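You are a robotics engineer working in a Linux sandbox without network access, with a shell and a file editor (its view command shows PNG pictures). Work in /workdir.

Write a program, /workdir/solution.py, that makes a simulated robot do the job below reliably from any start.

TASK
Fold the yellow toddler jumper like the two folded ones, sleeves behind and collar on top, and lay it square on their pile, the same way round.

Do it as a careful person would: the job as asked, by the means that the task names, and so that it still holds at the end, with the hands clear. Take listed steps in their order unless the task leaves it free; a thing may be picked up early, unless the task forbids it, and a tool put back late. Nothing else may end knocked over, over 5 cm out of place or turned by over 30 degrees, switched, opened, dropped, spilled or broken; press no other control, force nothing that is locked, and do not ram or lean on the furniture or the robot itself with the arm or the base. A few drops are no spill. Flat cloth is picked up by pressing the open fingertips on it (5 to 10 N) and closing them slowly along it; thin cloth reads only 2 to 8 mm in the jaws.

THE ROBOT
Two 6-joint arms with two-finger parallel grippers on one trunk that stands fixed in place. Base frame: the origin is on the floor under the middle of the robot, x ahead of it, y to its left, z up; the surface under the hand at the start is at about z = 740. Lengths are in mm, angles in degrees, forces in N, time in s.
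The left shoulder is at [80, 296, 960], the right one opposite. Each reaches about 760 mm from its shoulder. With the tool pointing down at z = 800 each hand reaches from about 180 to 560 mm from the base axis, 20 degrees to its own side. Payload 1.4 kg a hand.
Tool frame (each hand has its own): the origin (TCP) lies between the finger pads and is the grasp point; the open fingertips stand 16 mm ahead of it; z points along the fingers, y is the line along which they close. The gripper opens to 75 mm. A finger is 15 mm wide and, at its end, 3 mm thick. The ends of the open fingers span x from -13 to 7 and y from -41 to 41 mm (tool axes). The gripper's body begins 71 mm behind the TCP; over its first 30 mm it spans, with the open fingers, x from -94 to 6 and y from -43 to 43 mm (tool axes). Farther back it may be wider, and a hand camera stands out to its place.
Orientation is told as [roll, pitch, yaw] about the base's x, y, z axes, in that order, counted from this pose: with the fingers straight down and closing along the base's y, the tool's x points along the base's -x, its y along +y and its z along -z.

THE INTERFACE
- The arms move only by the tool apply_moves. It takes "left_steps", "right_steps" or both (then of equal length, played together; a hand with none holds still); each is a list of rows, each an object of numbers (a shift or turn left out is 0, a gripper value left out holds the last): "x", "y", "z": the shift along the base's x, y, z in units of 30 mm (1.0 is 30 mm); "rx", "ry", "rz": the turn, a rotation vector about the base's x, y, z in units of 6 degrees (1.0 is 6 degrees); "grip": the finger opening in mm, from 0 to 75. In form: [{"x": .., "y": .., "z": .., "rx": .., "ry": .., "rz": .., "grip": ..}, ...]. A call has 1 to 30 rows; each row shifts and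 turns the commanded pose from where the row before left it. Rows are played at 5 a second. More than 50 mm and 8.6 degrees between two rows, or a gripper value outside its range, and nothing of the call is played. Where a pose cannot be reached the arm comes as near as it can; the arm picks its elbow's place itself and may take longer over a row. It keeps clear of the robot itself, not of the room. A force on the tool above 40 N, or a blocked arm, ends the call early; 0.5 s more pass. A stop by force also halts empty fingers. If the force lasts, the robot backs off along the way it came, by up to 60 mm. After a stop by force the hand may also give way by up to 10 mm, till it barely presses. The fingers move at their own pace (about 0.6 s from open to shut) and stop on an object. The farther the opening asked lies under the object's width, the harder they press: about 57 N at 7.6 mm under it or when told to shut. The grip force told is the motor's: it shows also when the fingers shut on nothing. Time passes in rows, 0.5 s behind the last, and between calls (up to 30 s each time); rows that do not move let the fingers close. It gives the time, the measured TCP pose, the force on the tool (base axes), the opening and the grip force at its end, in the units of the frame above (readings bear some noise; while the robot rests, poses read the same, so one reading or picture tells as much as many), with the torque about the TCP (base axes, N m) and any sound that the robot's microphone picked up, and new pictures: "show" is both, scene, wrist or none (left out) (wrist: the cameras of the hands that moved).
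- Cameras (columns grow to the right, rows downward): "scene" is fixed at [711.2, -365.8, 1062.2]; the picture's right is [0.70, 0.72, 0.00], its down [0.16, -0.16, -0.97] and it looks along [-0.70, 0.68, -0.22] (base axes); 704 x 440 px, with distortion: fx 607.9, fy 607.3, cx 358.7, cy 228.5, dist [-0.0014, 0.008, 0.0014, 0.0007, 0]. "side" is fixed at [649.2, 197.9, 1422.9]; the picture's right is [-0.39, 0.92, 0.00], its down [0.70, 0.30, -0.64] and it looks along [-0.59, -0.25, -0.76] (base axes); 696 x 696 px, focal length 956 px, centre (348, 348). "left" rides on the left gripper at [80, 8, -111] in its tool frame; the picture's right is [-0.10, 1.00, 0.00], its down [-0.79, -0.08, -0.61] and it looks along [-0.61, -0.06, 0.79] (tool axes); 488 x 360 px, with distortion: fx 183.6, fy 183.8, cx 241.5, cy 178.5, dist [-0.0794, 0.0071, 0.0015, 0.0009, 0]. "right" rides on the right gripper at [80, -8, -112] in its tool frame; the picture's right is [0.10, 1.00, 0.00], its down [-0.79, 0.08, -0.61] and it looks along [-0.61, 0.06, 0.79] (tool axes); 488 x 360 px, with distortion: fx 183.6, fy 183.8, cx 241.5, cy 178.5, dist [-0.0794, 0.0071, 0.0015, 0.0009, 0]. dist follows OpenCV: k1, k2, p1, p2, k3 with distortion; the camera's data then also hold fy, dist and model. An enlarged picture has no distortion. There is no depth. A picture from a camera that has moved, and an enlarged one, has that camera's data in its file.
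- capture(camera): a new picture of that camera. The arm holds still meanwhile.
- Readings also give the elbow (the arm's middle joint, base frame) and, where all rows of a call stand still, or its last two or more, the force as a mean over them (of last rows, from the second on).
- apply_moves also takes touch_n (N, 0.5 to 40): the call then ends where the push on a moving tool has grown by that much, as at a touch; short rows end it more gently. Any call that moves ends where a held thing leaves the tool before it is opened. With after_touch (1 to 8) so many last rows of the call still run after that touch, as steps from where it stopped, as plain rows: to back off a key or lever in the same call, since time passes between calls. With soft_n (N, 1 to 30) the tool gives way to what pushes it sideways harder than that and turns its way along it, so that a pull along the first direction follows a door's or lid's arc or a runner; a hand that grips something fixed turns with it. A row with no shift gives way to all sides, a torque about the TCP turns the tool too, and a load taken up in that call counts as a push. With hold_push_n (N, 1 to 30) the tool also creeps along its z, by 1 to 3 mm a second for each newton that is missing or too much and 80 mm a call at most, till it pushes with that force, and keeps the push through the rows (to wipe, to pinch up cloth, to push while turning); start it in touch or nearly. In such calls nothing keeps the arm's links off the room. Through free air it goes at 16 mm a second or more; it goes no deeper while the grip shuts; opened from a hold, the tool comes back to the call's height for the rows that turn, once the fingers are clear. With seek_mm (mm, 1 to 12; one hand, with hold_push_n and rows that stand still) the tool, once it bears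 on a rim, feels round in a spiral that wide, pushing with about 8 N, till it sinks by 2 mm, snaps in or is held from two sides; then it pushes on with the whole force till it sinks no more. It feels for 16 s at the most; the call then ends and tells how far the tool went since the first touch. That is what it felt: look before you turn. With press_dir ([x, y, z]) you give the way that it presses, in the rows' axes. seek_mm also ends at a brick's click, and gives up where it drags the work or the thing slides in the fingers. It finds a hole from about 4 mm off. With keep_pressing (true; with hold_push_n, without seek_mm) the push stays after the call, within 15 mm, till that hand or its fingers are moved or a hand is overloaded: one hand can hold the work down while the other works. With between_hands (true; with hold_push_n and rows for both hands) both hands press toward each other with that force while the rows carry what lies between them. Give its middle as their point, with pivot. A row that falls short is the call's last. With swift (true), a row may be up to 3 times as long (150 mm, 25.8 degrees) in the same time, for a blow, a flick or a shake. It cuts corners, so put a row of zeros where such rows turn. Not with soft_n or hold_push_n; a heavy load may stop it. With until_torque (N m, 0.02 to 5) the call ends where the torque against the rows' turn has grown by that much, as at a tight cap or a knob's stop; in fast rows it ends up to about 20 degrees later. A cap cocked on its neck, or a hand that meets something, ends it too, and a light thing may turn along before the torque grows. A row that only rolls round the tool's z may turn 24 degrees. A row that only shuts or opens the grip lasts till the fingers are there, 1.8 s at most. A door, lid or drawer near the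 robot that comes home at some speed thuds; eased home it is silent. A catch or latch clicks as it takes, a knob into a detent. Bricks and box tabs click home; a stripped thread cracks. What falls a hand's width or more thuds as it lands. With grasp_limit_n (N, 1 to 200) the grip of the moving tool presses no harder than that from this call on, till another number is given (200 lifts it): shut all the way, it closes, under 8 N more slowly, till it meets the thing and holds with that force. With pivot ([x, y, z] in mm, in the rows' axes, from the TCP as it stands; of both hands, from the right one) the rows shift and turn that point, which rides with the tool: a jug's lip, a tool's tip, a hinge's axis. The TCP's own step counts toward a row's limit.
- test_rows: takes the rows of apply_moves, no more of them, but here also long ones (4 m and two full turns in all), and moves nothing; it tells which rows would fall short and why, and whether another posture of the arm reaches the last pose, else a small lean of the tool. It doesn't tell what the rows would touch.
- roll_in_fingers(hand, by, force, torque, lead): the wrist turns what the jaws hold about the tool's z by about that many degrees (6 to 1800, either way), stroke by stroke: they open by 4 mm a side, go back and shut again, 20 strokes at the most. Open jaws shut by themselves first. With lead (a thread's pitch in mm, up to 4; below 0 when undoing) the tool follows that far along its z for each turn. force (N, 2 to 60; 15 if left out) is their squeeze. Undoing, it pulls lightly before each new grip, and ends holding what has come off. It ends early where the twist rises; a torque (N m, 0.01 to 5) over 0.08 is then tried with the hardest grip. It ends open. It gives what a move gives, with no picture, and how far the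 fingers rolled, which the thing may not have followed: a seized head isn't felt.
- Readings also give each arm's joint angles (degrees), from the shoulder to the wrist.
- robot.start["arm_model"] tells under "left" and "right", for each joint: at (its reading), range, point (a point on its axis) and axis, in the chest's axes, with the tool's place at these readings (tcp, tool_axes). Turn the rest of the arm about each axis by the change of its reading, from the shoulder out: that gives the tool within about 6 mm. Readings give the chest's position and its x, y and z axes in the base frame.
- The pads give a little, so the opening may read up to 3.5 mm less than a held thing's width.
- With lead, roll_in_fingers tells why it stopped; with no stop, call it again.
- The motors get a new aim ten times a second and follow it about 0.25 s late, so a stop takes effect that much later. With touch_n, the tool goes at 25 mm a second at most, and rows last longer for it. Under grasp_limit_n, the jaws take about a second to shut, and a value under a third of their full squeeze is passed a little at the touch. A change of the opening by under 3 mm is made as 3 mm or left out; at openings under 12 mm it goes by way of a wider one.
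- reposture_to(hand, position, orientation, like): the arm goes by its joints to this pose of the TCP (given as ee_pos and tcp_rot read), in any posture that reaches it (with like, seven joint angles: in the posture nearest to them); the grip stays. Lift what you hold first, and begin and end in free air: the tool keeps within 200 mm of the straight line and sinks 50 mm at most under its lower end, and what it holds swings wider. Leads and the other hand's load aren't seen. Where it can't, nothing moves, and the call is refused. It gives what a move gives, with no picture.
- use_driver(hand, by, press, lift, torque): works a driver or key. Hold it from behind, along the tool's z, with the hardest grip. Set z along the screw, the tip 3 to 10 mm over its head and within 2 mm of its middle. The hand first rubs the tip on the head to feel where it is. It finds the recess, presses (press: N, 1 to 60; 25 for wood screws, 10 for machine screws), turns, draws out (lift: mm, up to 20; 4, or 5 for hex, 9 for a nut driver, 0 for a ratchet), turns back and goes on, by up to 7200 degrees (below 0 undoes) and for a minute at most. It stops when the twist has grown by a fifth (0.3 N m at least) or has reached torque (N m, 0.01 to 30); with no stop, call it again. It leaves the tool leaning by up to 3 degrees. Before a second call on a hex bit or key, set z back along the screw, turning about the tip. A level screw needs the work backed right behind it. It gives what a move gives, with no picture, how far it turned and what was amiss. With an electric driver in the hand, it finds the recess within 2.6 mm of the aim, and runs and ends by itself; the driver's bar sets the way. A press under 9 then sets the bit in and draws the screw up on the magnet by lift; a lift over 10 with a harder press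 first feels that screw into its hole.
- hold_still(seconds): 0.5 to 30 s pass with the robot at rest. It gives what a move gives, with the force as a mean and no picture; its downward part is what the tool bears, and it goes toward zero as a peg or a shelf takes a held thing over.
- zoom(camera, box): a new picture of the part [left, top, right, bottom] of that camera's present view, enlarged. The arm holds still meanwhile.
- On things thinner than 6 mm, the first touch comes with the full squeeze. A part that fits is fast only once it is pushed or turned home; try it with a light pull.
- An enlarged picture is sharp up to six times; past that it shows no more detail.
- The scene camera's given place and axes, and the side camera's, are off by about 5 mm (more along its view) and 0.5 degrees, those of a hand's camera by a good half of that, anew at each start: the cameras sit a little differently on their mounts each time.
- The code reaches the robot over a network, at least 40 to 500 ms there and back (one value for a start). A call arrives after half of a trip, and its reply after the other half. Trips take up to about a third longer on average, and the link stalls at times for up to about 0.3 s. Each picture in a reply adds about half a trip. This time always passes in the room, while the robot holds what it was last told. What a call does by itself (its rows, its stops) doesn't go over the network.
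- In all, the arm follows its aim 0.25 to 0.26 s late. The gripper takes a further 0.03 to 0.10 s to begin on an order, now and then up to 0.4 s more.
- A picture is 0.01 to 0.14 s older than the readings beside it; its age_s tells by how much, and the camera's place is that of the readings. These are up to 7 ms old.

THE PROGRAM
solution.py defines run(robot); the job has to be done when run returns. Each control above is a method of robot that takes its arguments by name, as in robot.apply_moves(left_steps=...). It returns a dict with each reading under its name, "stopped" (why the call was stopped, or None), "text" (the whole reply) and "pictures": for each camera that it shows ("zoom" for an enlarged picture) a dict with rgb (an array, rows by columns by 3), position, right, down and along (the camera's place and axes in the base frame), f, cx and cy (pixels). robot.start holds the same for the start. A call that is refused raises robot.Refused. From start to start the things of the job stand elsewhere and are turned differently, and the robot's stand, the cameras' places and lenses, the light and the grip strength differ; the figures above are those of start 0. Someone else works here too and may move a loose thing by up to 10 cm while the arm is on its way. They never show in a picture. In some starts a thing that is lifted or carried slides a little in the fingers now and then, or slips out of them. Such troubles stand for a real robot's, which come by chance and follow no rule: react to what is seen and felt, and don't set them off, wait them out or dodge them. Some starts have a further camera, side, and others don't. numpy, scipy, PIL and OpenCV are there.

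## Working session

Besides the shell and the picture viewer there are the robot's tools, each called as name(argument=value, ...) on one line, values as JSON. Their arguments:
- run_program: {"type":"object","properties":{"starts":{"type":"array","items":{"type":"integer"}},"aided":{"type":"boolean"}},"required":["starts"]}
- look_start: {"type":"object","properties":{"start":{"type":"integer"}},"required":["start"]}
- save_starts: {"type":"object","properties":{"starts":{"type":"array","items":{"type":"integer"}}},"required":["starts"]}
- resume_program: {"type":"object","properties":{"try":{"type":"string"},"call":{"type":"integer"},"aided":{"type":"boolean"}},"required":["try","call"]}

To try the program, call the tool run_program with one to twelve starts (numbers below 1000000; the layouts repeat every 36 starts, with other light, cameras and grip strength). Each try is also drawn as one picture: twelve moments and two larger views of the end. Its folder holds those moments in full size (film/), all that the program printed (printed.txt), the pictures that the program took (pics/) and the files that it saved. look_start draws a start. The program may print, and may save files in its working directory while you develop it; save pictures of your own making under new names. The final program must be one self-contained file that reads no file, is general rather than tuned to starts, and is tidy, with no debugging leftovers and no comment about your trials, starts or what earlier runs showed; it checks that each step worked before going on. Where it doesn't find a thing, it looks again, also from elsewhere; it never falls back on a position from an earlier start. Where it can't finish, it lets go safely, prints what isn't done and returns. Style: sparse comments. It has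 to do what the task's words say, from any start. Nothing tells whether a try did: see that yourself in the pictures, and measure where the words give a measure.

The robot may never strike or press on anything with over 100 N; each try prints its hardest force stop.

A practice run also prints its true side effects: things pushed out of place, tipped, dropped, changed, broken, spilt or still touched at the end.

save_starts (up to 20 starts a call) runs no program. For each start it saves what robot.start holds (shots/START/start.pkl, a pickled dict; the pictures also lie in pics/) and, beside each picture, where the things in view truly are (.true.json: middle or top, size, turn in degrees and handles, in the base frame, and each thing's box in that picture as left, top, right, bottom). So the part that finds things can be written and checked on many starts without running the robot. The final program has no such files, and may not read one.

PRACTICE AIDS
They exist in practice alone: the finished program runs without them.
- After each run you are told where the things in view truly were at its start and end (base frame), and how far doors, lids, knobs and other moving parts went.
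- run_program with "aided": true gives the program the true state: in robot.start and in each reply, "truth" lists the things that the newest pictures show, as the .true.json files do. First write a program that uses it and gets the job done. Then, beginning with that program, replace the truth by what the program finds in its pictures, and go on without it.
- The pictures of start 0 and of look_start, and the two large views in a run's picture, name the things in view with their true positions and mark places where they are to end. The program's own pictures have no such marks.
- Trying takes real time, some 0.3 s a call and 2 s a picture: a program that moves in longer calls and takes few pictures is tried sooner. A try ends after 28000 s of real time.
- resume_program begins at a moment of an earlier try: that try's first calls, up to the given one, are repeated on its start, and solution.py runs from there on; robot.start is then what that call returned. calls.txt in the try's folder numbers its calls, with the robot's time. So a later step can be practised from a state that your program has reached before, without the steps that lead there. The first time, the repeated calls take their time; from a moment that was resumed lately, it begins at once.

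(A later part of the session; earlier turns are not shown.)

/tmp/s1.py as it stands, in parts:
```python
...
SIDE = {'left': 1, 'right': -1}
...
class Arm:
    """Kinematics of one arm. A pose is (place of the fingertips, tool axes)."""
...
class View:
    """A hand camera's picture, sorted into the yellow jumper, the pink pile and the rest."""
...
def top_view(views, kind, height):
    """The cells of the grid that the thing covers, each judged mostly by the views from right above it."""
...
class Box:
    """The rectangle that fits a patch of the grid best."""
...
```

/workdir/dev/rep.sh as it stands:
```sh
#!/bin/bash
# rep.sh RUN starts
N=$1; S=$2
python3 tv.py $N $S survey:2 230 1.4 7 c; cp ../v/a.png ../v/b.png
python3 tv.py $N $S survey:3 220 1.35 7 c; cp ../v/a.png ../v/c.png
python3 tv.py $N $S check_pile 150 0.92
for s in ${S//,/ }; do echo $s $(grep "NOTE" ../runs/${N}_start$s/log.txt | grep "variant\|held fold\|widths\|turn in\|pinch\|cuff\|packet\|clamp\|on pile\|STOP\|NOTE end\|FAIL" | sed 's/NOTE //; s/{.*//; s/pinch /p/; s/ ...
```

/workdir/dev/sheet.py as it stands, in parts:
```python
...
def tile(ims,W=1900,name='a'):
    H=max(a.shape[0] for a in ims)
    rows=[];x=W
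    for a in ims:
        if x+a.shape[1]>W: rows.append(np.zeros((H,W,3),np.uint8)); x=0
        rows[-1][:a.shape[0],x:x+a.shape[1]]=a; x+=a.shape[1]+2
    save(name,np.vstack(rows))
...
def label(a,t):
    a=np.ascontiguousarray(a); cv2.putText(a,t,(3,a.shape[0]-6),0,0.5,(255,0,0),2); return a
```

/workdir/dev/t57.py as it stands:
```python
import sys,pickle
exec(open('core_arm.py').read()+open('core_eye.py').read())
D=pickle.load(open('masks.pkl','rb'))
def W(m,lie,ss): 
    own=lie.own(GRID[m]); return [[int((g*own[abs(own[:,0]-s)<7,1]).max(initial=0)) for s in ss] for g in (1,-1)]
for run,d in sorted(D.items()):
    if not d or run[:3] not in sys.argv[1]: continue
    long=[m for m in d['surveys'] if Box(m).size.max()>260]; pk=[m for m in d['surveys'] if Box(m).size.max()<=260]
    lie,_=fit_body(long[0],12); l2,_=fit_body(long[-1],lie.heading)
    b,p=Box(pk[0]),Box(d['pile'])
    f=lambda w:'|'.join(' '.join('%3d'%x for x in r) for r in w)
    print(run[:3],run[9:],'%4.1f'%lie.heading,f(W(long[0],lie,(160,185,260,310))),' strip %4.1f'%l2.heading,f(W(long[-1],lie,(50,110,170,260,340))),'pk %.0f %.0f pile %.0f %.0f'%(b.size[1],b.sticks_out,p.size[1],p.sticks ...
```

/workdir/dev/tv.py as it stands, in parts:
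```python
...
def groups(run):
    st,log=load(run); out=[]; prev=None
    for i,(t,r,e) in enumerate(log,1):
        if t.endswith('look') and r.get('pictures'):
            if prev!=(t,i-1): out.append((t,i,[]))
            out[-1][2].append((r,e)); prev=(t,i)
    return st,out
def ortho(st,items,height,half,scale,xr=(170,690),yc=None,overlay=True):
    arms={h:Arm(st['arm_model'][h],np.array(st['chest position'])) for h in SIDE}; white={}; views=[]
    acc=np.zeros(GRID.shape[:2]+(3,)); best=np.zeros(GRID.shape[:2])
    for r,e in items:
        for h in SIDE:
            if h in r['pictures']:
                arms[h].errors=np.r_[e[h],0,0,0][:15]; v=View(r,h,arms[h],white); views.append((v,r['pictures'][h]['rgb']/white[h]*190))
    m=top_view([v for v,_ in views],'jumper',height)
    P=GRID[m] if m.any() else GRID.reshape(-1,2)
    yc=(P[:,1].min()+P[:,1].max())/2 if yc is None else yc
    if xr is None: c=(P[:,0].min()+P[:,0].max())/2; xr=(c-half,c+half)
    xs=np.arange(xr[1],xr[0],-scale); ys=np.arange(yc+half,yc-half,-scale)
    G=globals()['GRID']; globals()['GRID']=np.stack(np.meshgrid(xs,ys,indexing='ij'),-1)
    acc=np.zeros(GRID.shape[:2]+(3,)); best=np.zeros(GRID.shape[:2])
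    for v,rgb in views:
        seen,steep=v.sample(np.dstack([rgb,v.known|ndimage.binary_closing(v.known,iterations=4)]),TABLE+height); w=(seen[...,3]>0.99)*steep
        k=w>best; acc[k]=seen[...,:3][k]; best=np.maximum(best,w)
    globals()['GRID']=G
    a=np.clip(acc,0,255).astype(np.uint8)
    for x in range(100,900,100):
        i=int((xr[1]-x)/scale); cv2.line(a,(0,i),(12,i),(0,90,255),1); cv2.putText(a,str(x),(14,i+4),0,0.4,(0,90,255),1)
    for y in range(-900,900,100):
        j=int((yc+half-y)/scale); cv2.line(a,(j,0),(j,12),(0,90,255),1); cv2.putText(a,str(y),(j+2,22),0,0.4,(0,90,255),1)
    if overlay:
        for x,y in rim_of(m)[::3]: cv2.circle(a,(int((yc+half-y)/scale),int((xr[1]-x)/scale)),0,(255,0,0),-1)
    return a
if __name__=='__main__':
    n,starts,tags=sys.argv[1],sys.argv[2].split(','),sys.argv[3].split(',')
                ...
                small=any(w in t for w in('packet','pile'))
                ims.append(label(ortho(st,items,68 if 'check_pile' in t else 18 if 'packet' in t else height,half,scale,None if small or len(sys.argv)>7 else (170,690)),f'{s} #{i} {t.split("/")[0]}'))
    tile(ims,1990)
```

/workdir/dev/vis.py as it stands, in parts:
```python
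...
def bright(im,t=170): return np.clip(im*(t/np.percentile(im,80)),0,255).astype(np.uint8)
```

run_program(starts=[528,529,530,531,532,533,534,535,536,537,538,539])

```text
start 528: the program ran to its end; ended at 216 s after 101 calls; force stops 0; side effects: none; picture: runs/042_start528/film.png
truly, at the start (base frame, mm): yellow toddler jumper middle [413.0, 0.0, 742.0], its own corners (two of the hem, then the upper outer ends) [[312.0, 353.0, 746.0], [312.0, -353.0, 746.0], [555.0, -165.0, 741.0], [555.0, 164.0, 741.0]], the middle of its top edge [596.0, 0.0, 742.0], 100% lying open; folded toddler jumper middle [352.0, -504.0, 778.0], turned -89.0 degrees; folded toddler jumper middle [346.0, -497.0, 753.0], turned -91.0 degrees
truly, at the end (base frame, mm): yellow toddler jumper middle [327.0, -505.0, 804.0], its own corners (two of the hem, then the upper outer ends) [[373.0, -453.0, 797.0], [288.0, -575.0, 803.0], [395.0, -550.0, 800.0], [409.0, -472.0, 796.0]], the middle of its top edge [433.0, -530.0, 798.0], 24% lying open; folded toddler jumper middle [352.0, -504.0, 778.0], turned -89.0 degrees; folded toddler jumper middle [346.0, -497.0, 753.0], turned -91.0 degrees; green muslin middle [408.0, -801.0, 758.0], its own corners [[396.0, -804.0, 741.0], [370.0, -882.0, 741.0], [476.0, -855.0, 741.0], [507.0, -723.0, 741.0]], 29% lying open
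The fold measures 188 x 196 mm, and its edges lie within 14 mm of those of the pile.
The jumper lies folded on the pile.

start 529: the program ran to its end; ended at 337 s after 121 calls; force stops 0; side effects: none; picture: runs/042_start529/film.png
truly, at the start (base frame, mm): yellow toddler jumper middle [363.0, -100.0, 742.0], its own corners (two of the hem, then the upper outer ends) [[262.0, 253.0, 746.0], [262.0, -453.0, 746.0], [505.0, -264.0, 741.0], [505.0, 64.0, 741.0]], the middle of its top edge [546.0, -100.0, 742.0], 100% lying open; folded toddler jumper middle [302.0, -604.0, 778.0], turned -89.0 degrees; folded toddler jumper middle [296.0, -596.0, 753.0], turned -91.0 degrees
truly, at the end (base frame, mm): yellow toddler jumper middle [289.0, -607.0, 804.0], its own corners (two of the hem, then the upper outer ends) [[335.0, -554.0, 799.0], [264.0, -698.0, 804.0], [335.0, -699.0, 798.0], [362.0, -569.0, 800.0]], the middle of its top edge [394.0, -609.0, 794.0], 23% lying open; folded toddler jumper middle [302.0, -604.0, 778.0], turned -89.0 degrees; folded toddler jumper middle [296.0, -596.0, 753.0], turned -91.0 degrees; green muslin middle [358.0, -901.0, 758.0], its own corners [[346.0, -903.0, 741.0], [320.0, -982.0, 741.0], [426.0, -955.0, 741.0], [457.0, -823.0, 741.0]], 29% lying open
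The fold measures 181 x 193 mm, and its edges lie within 11 mm of those of the pile.
The jumper lies folded on the pile.

start 530: the program ran to its end; ended at 262 s after 120 calls; force stops 0; side effects: none; picture: runs/042_start530/film.png
truly, at the start (base frame, mm): yellow toddler jumper middle [463.0, -50.0, 742.0], its own corners (two of the hem, then the upper outer ends) [[362.0, 303.0, 746.0], [362.0, -403.0, 746.0], [605.0, -215.0, 741.0], [605.0, 114.0, 741.0]], the middle of its top edge [646.0, -50.0, 742.0], 100% lying open; folded toddler jumper middle [402.0, -554.0, 778.0], turned -89.0 degrees; folded toddler jumper middle [396.0, -547.0, 753.0], turned -91.0 degrees
truly, at the end (base frame, mm): yellow toddler jumper middle [384.0, -558.0, 803.0], its own corners (two of the hem, then the upper outer ends) [[418.0, -496.0, 804.0], [433.0, -608.0, 797.0], [471.0, -605.0, 798.0], [448.0, -510.0, 799.0]], the middle of its top edge [485.0, -550.0, 798.0], 24% lying open; folded toddler jumper middle [402.0, -554.0, 778.0], turned -89.0 degrees; folded toddler jumper middle [396.0, -547.0, 753.0], turned -91.0 degrees; green muslin middle [458.0, -851.0, 758.0], its own corners [[446.0, -854.0, 741.0], [420.0, -932.0, 741.0], [526.0, -905.0, 741.0], [557.0, -773.0, 741.0]], 29% lying open
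The fold measures 186 x 198 mm, and its edges lie within 9 mm of those of the pile.
The jumper lies folded on the pile.

start 531: the program ran to its end; ended at 261 s after 118 calls; force stops 0; side effects: none; picture: runs/042_start531/film.png
truly, at the start (base frame, mm): yellow toddler jumper middle [363.0, 50.0, 742.0], its own corners (two of the hem, then the upper outer ends) [[262.0, 403.0, 746.0], [262.0, -303.0, 746.0], [505.0, -114.0, 741.0], [505.0, 214.0, 741.0]], the middle of its top edge [546.0, 50.0, 742.0], 100% lying open; folded toddler jumper middle [302.0, -454.0, 778.0], turned -89.0 degrees; folded toddler jumper middle [296.0, -446.0, 753.0], turned -91.0 degrees
truly, at the end (base frame, mm): yellow toddler jumper middle [276.0, -455.0, 804.0], its own corners (two of the hem, then the upper outer ends) [[263.0, -360.0, 805.0], [308.0, -495.0, 798.0], [352.0, -511.0, 804.0], [358.0, -420.0, 798.0]], the middle of its top edge [383.0, -466.0, 794.0], 24% lying open; folded toddler jumper middle [298.0, -453.0, 778.0], turned -89.0 degrees; folded toddler jumper middle [292.0, -446.0, 753.0], turned -91.0 degrees; green muslin middle [358.0, -751.0, 758.0], its own corners [[346.0, -753.0, 741.0], [320.0, -832.0, 741.0], [426.0, -805.0, 741.0], [457.0, -673.0, 741.0]], 29% lying open
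The fold measures 183 x 195 mm, and its edges lie within 10 mm of those of the pile.
The jumper lies folded on the pile.

start 532: the program ran to its end; ended at 278 s after 112 calls; force stops 0; side effects: none; picture: runs/042_start532/film.png
truly, at the start (base frame, mm): yellow toddler jumper middle [463.0, 50.0, 742.0], its own corners (two of the hem, then the upper outer ends) [[362.0, 403.0, 746.0], [362.0, -303.0, 746.0], [605.0, -115.0, 741.0], [605.0, 214.0, 741.0]], the middle of its top edge [646.0, 50.0, 742.0], 100% lying open
truly, at the end (base frame, mm): yellow toddler jumper middle [383.0, -457.0, 804.0], its own corners (two of the hem, then the upper outer ends) [[423.0, -417.0, 796.0], [379.0, -539.0, 807.0], [468.0, -499.0, 804.0], [462.0, -415.0, 797.0]], the middle of its top edge [489.0, -465.0, 793.0], 23% lying open; folded toddler jumper middle [402.0, -454.0, 778.0], turned -89.0 degrees; folded toddler jumper middle [396.0, -447.0, 753.0], turned -91.0 degrees; green muslin middle [458.0, -751.0, 758.0], its own corners [[446.0, -754.0, 741.0], [420.0, -832.0, 741.0], [526.0, -805.0, 741.0], [557.0, -673.0, 741.0]], 29% lying open
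The fold measures 187 x 188 mm, and its edges lie within 7 mm of those of the pile.
The jumper lies folded on the pile.

start 533: the program ran to its end; ended at 252 s after 112 calls; force stops 0; side effects: none; picture: runs/042_start533/film.png
truly, at the start (base frame, mm): yellow toddler jumper middle [413.0, -50.0, 742.0], its own corners (two of the hem, then the upper outer ends) [[312.0, 303.0, 746.0], [312.0, -403.0, 746.0], [555.0, -215.0, 741.0], [555.0, 114.0, 741.0]], the middle of its top edge [596.0, -50.0, 742.0], 100% lying open; folded toddler jumper middle [352.0, -554.0, 778.0], turned -89.0 degrees
truly, at the end (base frame, mm): yellow toddler jumper middle [333.0, -555.0, 804.0], its own corners (two of the hem, then the upper outer ends) [[325.0, -463.0, 802.0], [361.0, -630.0, 804.0], [415.0, -616.0, 805.0], [403.0, -510.0, 800.0]], the middle of its top edge [436.0, -553.0, 798.0], 24% lying open; folded toddler jumper middle [352.0, -554.0, 778.0], turned -89.0 degrees; folded toddler jumper middle [346.0, -547.0, 753.0], turned -91.0 degrees; green muslin middle [408.0, -851.0, 758.0], its own corners [[396.0, -854.0, 741.0], [370.0, -932.0, 741.0], [476.0, -905.0, 741.0], [507.0, -773.0, 741.0]], 29% lying open
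The fold measures 187 x 201 mm, and its edges lie within 10 mm of those of the pile.
The jumper lies folded on the pile.

start 534: the program ran to its end; ended at 272 s after 126 calls; force stops 0; side effects: none; picture: runs/042_start534/film.png
truly, at the start (base frame, mm): yellow toddler jumper middle [363.0, -50.0, 742.0], its own corners (two of the hem, then the upper outer ends) [[262.0, 303.0, 746.0], [262.0, -403.0, 746.0], [505.0, -214.0, 741.0], [505.0, 114.0, 741.0]], the middle of its top edge [546.0, -50.0, 742.0], 100% lying open; folded toddler jumper middle [302.0, -554.0, 778.0], turned -89.0 degrees
truly, at the end (base frame, mm): yellow toddler jumper middle [286.0, -553.0, 803.0], its own corners (two of the hem, then the upper outer ends) [[322.0, -490.0, 800.0], [316.0, -582.0, 796.0], [367.0, -613.0, 800.0], [358.0, -501.0, 796.0]], the middle of its top edge [388.0, -558.0, 794.0], 25% lying open; folded toddler jumper middle [302.0, -554.0, 778.0], turned -89.0 degrees; folded toddler jumper middle [296.0, -547.0, 753.0], turned -91.0 degrees; green muslin middle [358.0, -851.0, 758.0], its own corners [[346.0, -854.0, 741.0], [320.0, -932.0, 741.0], [426.0, -905.0, 741.0], [457.0, -773.0, 741.0]], 29% lying open
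clamp_fold was cut short: the fingers did not shut evenly on the fold
The fold measures 188 x 204 mm, and its edges lie within 13 mm of those of the pile.
The jumper lies folded on the pile.

start 535: the program ran to its end; ended at 293 s after 122 calls; force stops 0; side effects: none; picture: runs/042_start535/film.png
truly, at the start (base frame, mm): yellow toddler jumper middle [363.0, 50.0, 742.0], its own corners (two of the hem, then the upper outer ends) [[262.0, 403.0, 746.0], [262.0, -303.0, 746.0], [505.0, -114.0, 741.0], [505.0, 214.0, 741.0]], the middle of its top edge [546.0, 50.0, 742.0], 100% lying open; folded toddler jumper middle [302.0, -454.0, 778.0], turned -89.0 degrees; folded toddler jumper middle [296.0, -447.0, 753.0], turned -91.0 degrees
truly, at the end (base frame, mm): yellow toddler jumper middle [286.0, -452.0, 804.0], its own corners (two of the hem, then the upper outer ends) [[329.0, -395.0, 803.0], [340.0, -477.0, 800.0], [352.0, -488.0, 799.0], [354.0, -419.0, 798.0]], the middle of its top edge [379.0, -460.0, 798.0], 23% lying open; folded toddler jumper middle [301.0, -454.0, 778.0], turned -89.0 degrees; folded toddler jumper middle [296.0, -447.0, 753.0], turned -91.0 degrees; green muslin middle [358.0, -751.0, 758.0], its own corners [[346.0, -754.0, 741.0], [320.0, -832.0, 741.0], [426.0, -805.0, 741.0], [457.0, -673.0, 741.0]], 29% lying open
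The fold measures 183 x 185 mm, and its edges lie within 4 mm of those of the pile.
The jumper lies folded on the pile.

start 536: the program ran to its end; ended at 311 s after 121 calls; force stops 0; side effects: none; picture: runs/042_start536/film.png
truly, at the start (base frame, mm): yellow toddler jumper middle [463.0, 50.0, 742.0], its own corners (two of the hem, then the upper outer ends) [[362.0, 403.0, 746.0], [362.0, -303.0, 746.0], [605.0, -115.0, 741.0], [605.0, 214.0, 741.0]], the middle of its top edge [646.0, 50.0, 742.0], 100% lying open
truly, at the end (base frame, mm): yellow toddler jumper middle [382.0, -457.0, 804.0], its own corners (two of the hem, then the upper outer ends) [[404.0, -434.0, 798.0], [412.0, -523.0, 805.0], [455.0, -506.0, 803.0], [453.0, -378.0, 800.0]], the middle of its top edge [481.0, -463.0, 799.0], 24% lying open; folded toddler jumper middle [402.0, -454.0, 778.0], turned -89.0 degrees; folded toddler jumper middle [396.0, -447.0, 753.0], turned -91.0 degrees; green muslin middle [458.0, -751.0, 758.0], its own corners [[446.0, -754.0, 741.0], [420.0, -832.0, 741.0], [526.0, -805.0, 741.0], [557.0, -673.0, 741.0]], 29% lying open
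The fold measures 186 x 204 mm, and its edges lie within 13 mm of those of the pile.
The jumper lies folded on the pile.

start 537: the program ran to its end; ended at 237 s after 101 calls; force stops 0; side effects: none; picture: runs/042_start537/film.png
truly, at the start (base frame, mm): yellow toddler jumper middle [413.0, -50.0, 742.0], its own corners (two of the hem, then the upper outer ends) [[312.0, 303.0, 746.0], [312.0, -403.0, 746.0], [555.0, -215.0, 741.0], [555.0, 114.0, 741.0]], the middle of its top edge [596.0, -50.0, 742.0], 100% lying open; folded toddler jumper middle [352.0, -554.0, 778.0], turned -89.0 degrees; folded toddler jumper middle [346.0, -547.0, 753.0], turned -91.0 degrees
truly, at the end (base frame, mm): yellow toddler jumper middle [331.0, -554.0, 804.0], its own corners (two of the hem, then the upper outer ends) [[332.0, -477.0, 803.0], [318.0, -633.0, 806.0], [412.0, -607.0, 802.0], [406.0, -514.0, 800.0]], the middle of its top edge [438.0, -561.0, 793.0], 23% lying open; folded toddler jumper middle [352.0, -554.0, 778.0], turned -89.0 degrees; folded toddler jumper middle [346.0, -547.0, 753.0], turned -91.0 degrees; green muslin middle [408.0, -851.0, 758.0], its own corners [[396.0, -854.0, 741.0], [370.0, -932.0, 741.0], [476.0, -905.0, 741.0], [507.0, -773.0, 741.0]], 29% lying open
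The fold measures 184 x 190 mm, and its edges lie within 7 mm of those of the pile.
The jumper lies folded on the pile.

start 538: the program ran to its end; ended at 301 s after 135 calls; force stops 0; side effects: none; picture: runs/042_start538/film.png
truly, at the start (base frame, mm): yellow toddler jumper middle [363.0, -50.0, 742.0], its own corners (two of the hem, then the upper outer ends) [[262.0, 303.0, 746.0], [262.0, -403.0, 746.0], [505.0, -214.0, 741.0], [505.0, 114.0, 741.0]], the middle of its top edge [546.0, -50.0, 742.0], 100% lying open; folded toddler jumper middle [302.0, -554.0, 778.0], turned -89.0 degrees; folded toddler jumper middle [296.0, -547.0, 753.0], turned -91.0 degrees
truly, at the end (base frame, mm): yellow toddler jumper middle [290.0, -552.0, 804.0], its own corners (two of the hem, then the upper outer ends) [[327.0, -526.0, 796.0], [323.0, -611.0, 807.0], [366.0, -603.0, 799.0], [365.0, -510.0, 797.0]], the middle of its top edge [387.0, -570.0, 794.0], 23% lying open; folded toddler jumper middle [302.0, -554.0, 778.0], turned -89.0 degrees; folded toddler jumper middle [296.0, -547.0, 753.0], turned -91.0 degrees; green muslin middle [358.0, -851.0, 758.0], its own corners [[346.0, -854.0, 741.0], [320.0, -932.0, 741.0], [426.0, -905.0, 741.0], [457.0, -773.0, 741.0]], 29% lying open
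clamp_fold was cut short: the fingers did not shut evenly on the fold
The fold measures 185 x 195 mm, and its edges lie within 9 mm of those of the pile.
The jumper lies folded on the pile.

start 539: the program ran to its end; ended at 359 s after 134 calls; force stops 0; side effects: none; picture: runs/042_start539/film.png
truly, at the start (base frame, mm): yellow toddler jumper middle [363.0, -50.0, 742.0], its own corners (two of the hem, then the upper outer ends) [[262.0, 303.0, 746.0], [262.0, -403.0, 746.0], [505.0, -214.0, 741.0], [505.0, 114.0, 741.0]], the middle of its top edge [546.0, -50.0, 742.0], 100% lying open; folded toddler jumper middle [302.0, -554.0, 778.0], turned -89.0 degrees; folded toddler jumper middle [296.0, -547.0, 753.0], turned -91.0 degrees
truly, at the end (base frame, mm): yellow toddler jumper middle [282.0, -554.0, 804.0], its own corners (two of the hem, then the upper outer ends) [[307.0, -485.0, 804.0], [338.0, -631.0, 803.0], [322.0, -634.0, 804.0], [346.0, -509.0, 800.0]], the middle of its top edge [368.0, -562.0, 797.0], 23% lying open; folded toddler jumper middle [302.0, -554.0, 778.0], turned -89.0 degrees; folded toddler jumper middle [296.0, -547.0, 753.0], turned -91.0 degrees; green muslin middle [358.0, -851.0, 758.0], its own corners [[346.0, -854.0, 741.0], [320.0, -932.0, 741.0], [426.0, -905.0, 741.0], [457.0, -773.0, 741.0]], 29% lying open
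sides_in was cut short: the fingers closed on nothing
The fold measures 186 x 188 mm, and its edges lie within 5 mm of those of the pile.
The jumper lies folded on the pile.
```

save_starts(starts=[528,529,530,531,532,533,534,535,536,537,538,539])

```text
shots/528: start.pkl, pics/000_scene.true.json, pics/000_right.true.json, pics/000_left.true.json, pics/000_side.true.json
shots/529: start.pkl, pics/000_scene.true.json, pics/000_right.true.json, pics/000_left.true.json, pics/000_side.true.json
shots/530: start.pkl, pics/000_scene.true.json, pics/000_right.true.json, pics/000_left.true.json, pics/000_side.true.json
shots/531: start.pkl, pics/000_scene.true.json, pics/000_right.true.json, pics/000_left.true.json, pics/000_side.true.json
shots/532: start.pkl, pics/000_scene.true.json, pics/000_right.true.json, pics/000_left.true.json, pics/000_side.true.json
shots/533: start.pkl, pics/000_scene.true.json, pics/000_right.true.json, pics/000_left.true.json, pics/000_side.true.json
shots/534: start.pkl, pics/000_scene.true.json, pics/000_right.true.json, pics/000_left.true.json, pics/000_side.true.json
shots/535: start.pkl, pics/000_scene.true.json, pics/000_right.true.json, pics/000_left.true.json, pics/000_side.true.json
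shots/536: start.pkl, pics/000_scene.true.json, pics/000_right.true.json, pics/000_left.true.json, pics/000_side.true.json
shots/537: start.pkl, pics/000_scene.true.json, pics/000_right.true.json, pics/000_left.true.json, pics/000_side.true.json
shots/538: start.pkl, pics/000_scene.true.json, pics/000_right.true.json, pics/000_left.true.json, pics/000_side.true.json
shots/539: start.pkl, pics/000_scene.true.json, pics/000_right.true.json, pics/000_left.true.json, pics/000_side.true.json
```

```bash
cd /workdir/dev; S=528,529,530,531,532,533,534,535,536,537,538,539; python3 relog.py 042 $S; ./rep.sh 042 $S >/dev/null 2>&1; python3 t56.py 042; python3 t57.py 042; python3 t64.py 042
```

```text
528 [600.3  -2.4 179.9] 0.7 34
529 [550.1 -99.9 180.1] 0.8 42
530 [646.9 -48.6 180.1] 0.7 39
531 [549.1  47.  179.6] 0.8 38
532 [649.3  48.7 180. ] 0.9 38
533 [597.6 -44.8 180.6] 0.8 38
534 [551.  -46.3 180.7] 0.7 42
535 [549.   51.6 180.4] 0.8 39
536 [647.1  48.9 180.1] 0.7 42
537 [602.2 -51.6 179.6] 0.7 34
538 [550.6 -52.9 180. ] 0.7 46
539 [543.8 -49.9 179.5] 0.8 43
042 528 11.9 193 199 174 156|194 204 186 174  strip 11.8  96  88  85  86  90| 82  81  82  91 102 pk 194 7 pile 190 11
042 529 12.5 194 199 187 167|191 189 171 160  strip 11.9  97  87  87  91  95| 93  83  84  85  90 pk 197 11 pile 185 5
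042 530 10.0 204 212 199 178|201 203 182 160  strip  8.4  89  81  77  85  90| 92  89  87  86  95 pk 187 17 pile 180 10
042 531 12.8 206 211 184 170|183 182 162 155  strip 13.0  88  80  83  94  90| 91  89  85  87  87 pk 186 9 pile 182 8
042 532 11.5 198 205 181 163|198 204 185 172  strip 11.0  92  84  83  85  94| 89  85  83  79  80 pk 182 9 pile 179 8
042 533 11.5 214 223 210 191|193 197 175 160  strip 11.3  96  87  85  90  94| 92  88  86  84  86 pk 189 9 pile 188 9
042 534 10.4 195 205 189 178|212 218 200 175  strip  9.4  93  89  87  89  91| 83  82  82  88  93 pk 196 11 pile 193 7
042 535 10.6 197 204 185 176|186 193 181 162  strip 10.0  88  84  84  88  90| 83  81  82  83  92 pk 188 8 pile 178 7
042 536 10.0 192 189 167 159|192 198 179 158  strip  9.9  92  88  91  95 101| 88  87  87  82  84 pk 196 8 pile 192 13
042 537 12.2 193 205 182 170|197 204 181 161  strip 11.7  91  82  85  84  85| 85  81  81  82  86 pk 186 10 pile 183 10
042 538 12.4 186 183 162 158|198 206 195 182  strip 13.0  85  84  83  88  95| 87  86  84  81  88 pk 193 9 pile 182 7
042 539 11.6 192 196 172 160|191 196 172 158  strip 11.3  91  90  88  86  91| 93 101  82  81  88 pk 187 7 pile 180 4
042 528   95  -95   97 -101   91  -99    1    2   80  |    90  -90   92  -98   96  -99  -20  -18   88
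042 529   97  -97   98 -101   98  -89   13   14   76  |    91  -91   86  -99   82 -105  -10   -3   82
042 530   93  -93   91 -105   97  -83   12   12   84  |    87  -87   89  -94   92 -103    1    3   82
042 531   91  -91   92  -95   94  -92    7    8   84  |    87  -87   85  -95   91  -95   -9   -6   92
042 532   90  -90   88  -97   94  -85   12   14   80  |    85  -85   84  -94   89  -95   -8   -4   88
042 533   93  -93   95  -96  102  -88   16   14   80  |    89  -89   91  -99   89 -107   -5   -1   86
042 534   94  -94  101  -98  100  -85   14   12   80  |    89  -89   94  -99  100 -102   -0    2   88
042 535   91  -91   93 -101   90  -86   -5   -2  108  |    87  -87   89  -89   89  -93   -4   -4   80
042 536   96  -96  101  -98   99  -83   16   14   80  |    91  -91   93  -97  100 -102   -8   -7   82
042 537   91  -91   92  -98   95  -83    0    1   86  |    87  -87   90  -96   90  -98   -8   -6   88
042 538   92  -92   93 -101  101  -83   10   11   78  |    87  -87   88  -94   92 -100   -6   -2   72
042 539   92  -92   88  -99   89  -95   -7   -3   98  |    87  -87   91  -91   89  -93   -1    0  128
med       93  -93   93  -99   96  -86   11   12   80  |    87  -87   90  -95   91  -99   -7   -4   87
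```

View /workdir/v/a.png

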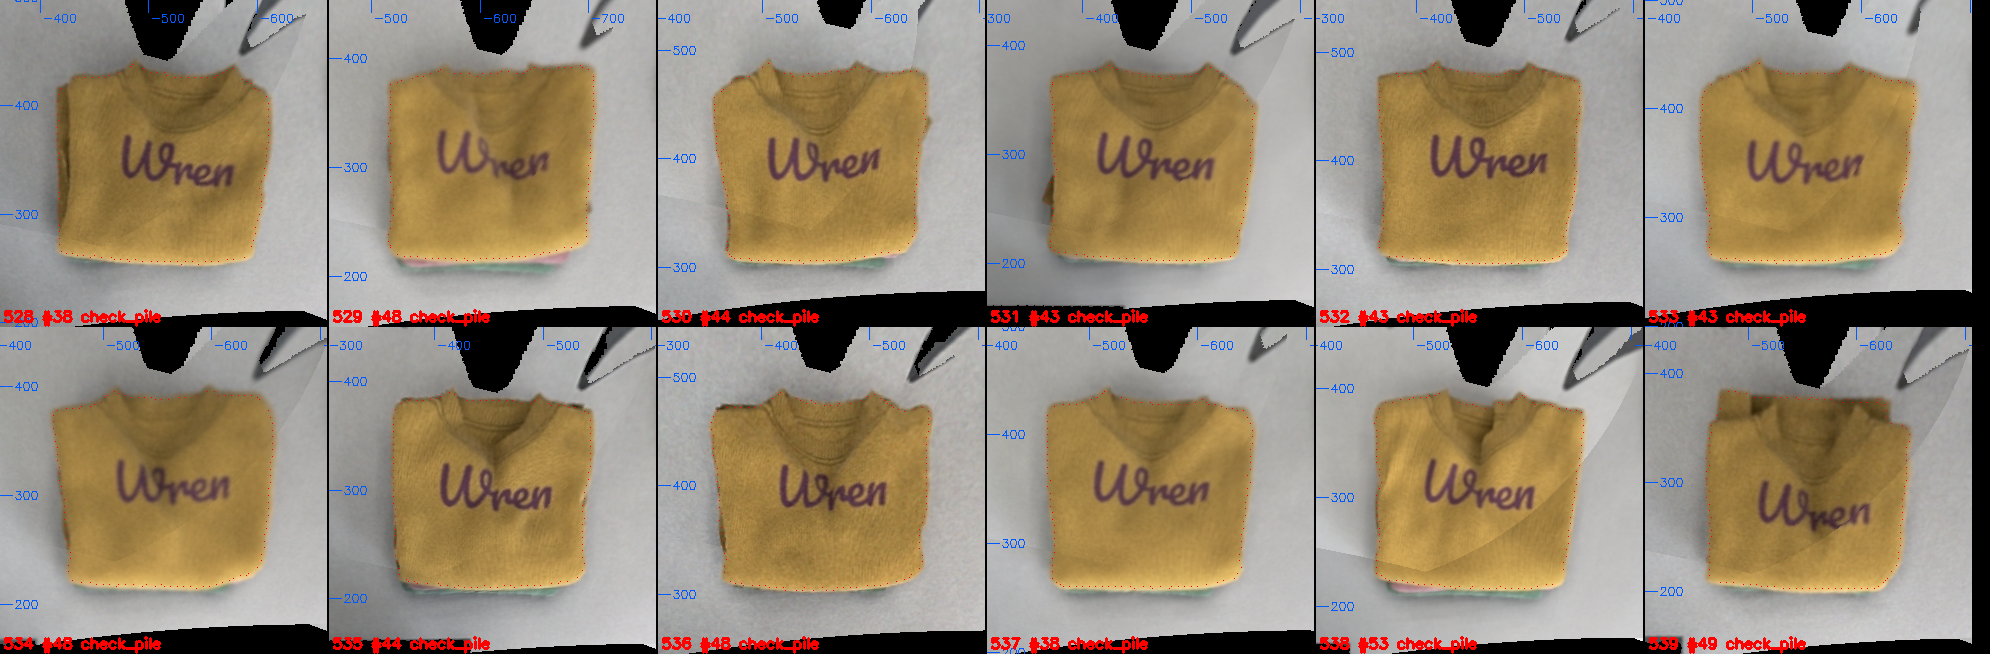

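View /workdir/runs/042_start539/film.png

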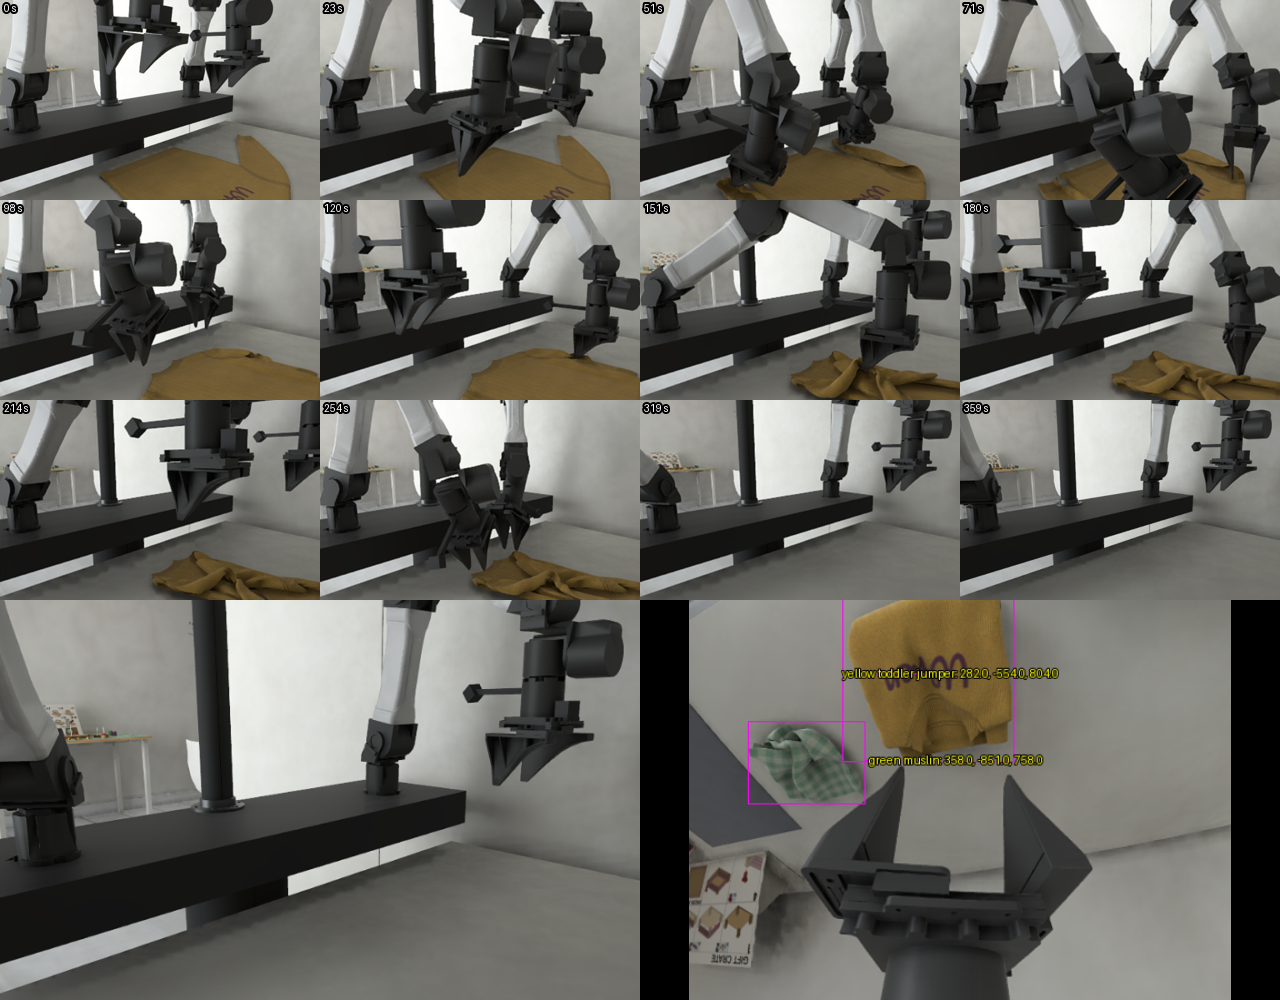

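View /workdir/runs/042_start529/film.png

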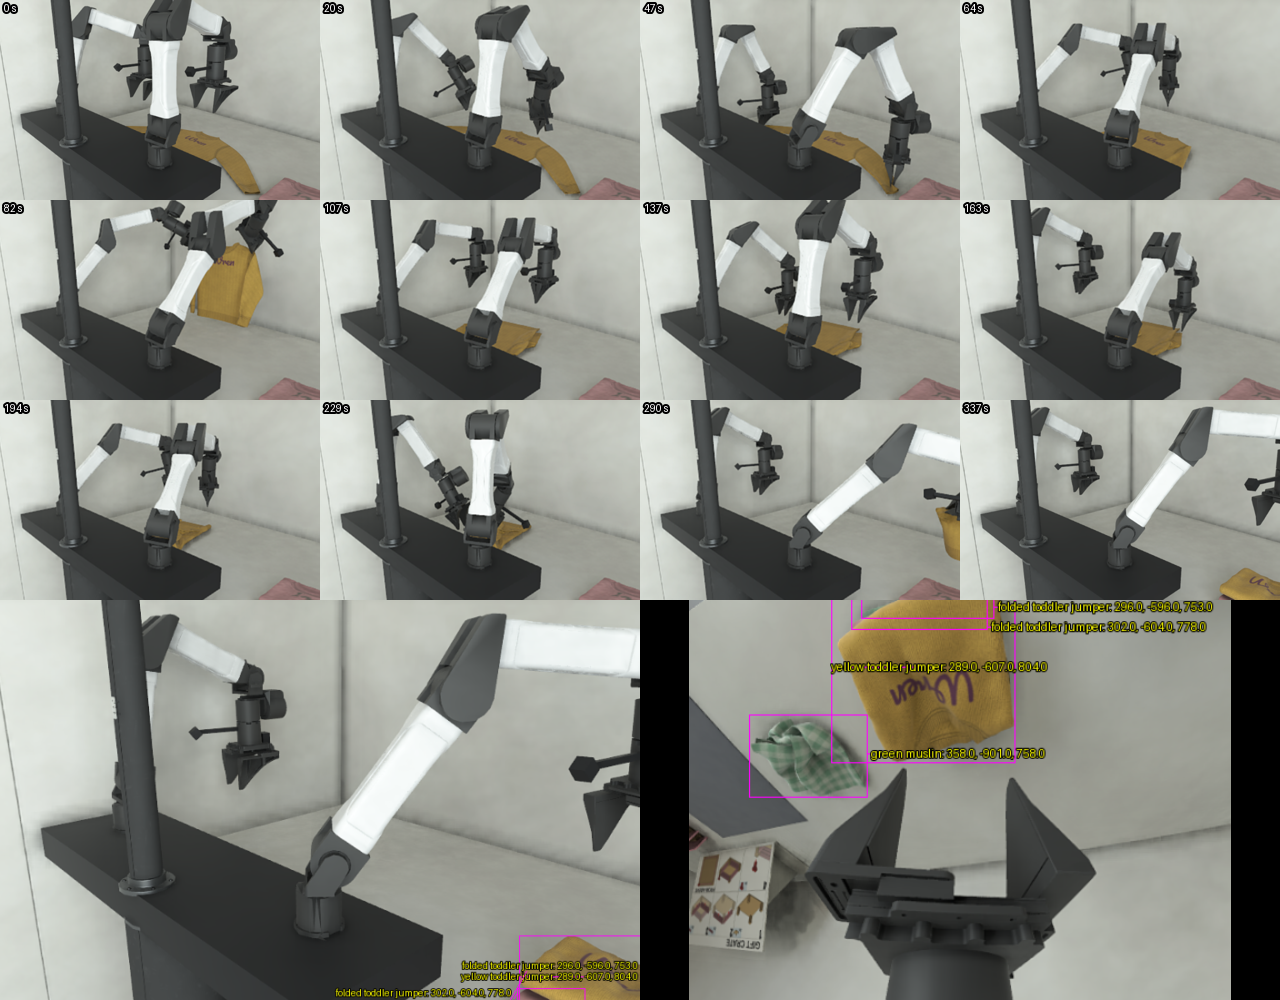

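View /workdir/v/c.png

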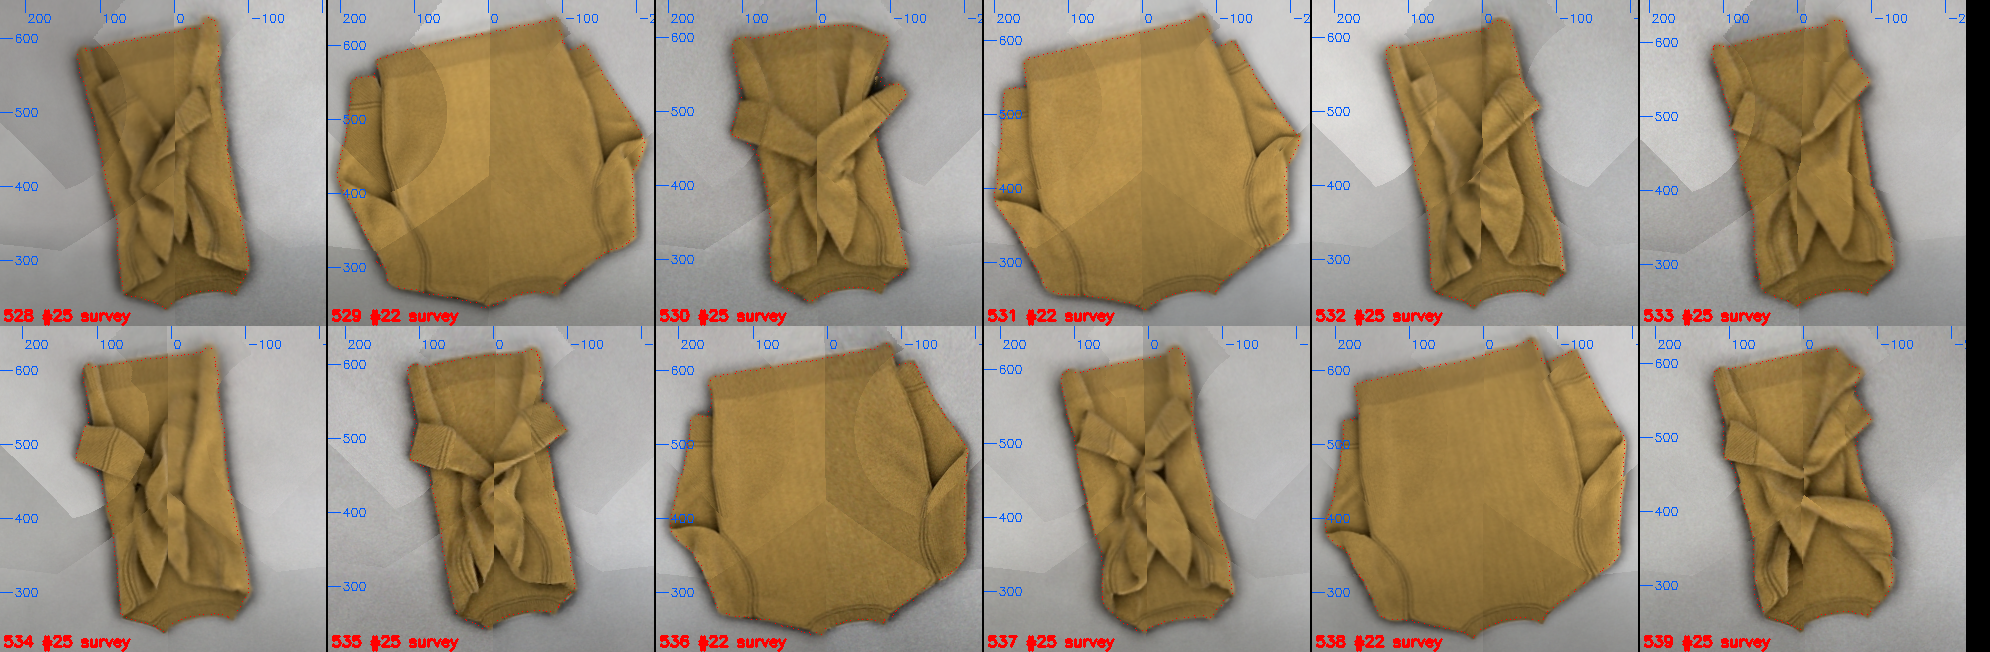

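```bash
cd /workdir/dev; cat > t66.py <<'EOF'
import sys,pickle
exec(open('tv.py').read().split("if __name__")[0])
ims=[]
for run in sys.argv[1].split(','):
    run=run.replace('_','_start'); st,gs=groups(run); sv=[g for g in gs if 'survey' in g[0]]
    pk=None
    for k in range(3,len(sv)):
        arms={h:Arm(st['arm_model'][h],np.array(st['chest position'])) for h in SIDE}; white={}; V=[]
        for r,e in sv[k][2]:
            for h in r['pictures']: arms[h].errors=e[h]; V.append(View(r,h,arms[h],white))
        if Box(top_view(V,'jumper',18)).size.max()<260: pk=k; break
    ims.append(label(ortho(st,sv[pk-1][2],7,200,1.05,None),run+' strip'))
    ims.append(label(ortho(st,sv[pk][2],18,160,0.84,None),'packet'))
    ims.append(label(ortho(st,sv[-1][2],18,160,0.84,None),'last packet'))
    g=[g for g in gs if 'check_pile' in g[0]][-1]
    for r,e in g[2]:
        a=bright(r['pictures']['right']['rgb'],150)[::-1,::-1]; ims.append(cv2.resize(a[170:360,150:340].copy(),(381,381),interpolation=cv2.INTER_CUBIC))
tile(ims,1990)
EOF
python3 t66.py 042_528,042_529,042_538,042_539
```

```text
(no output)
```

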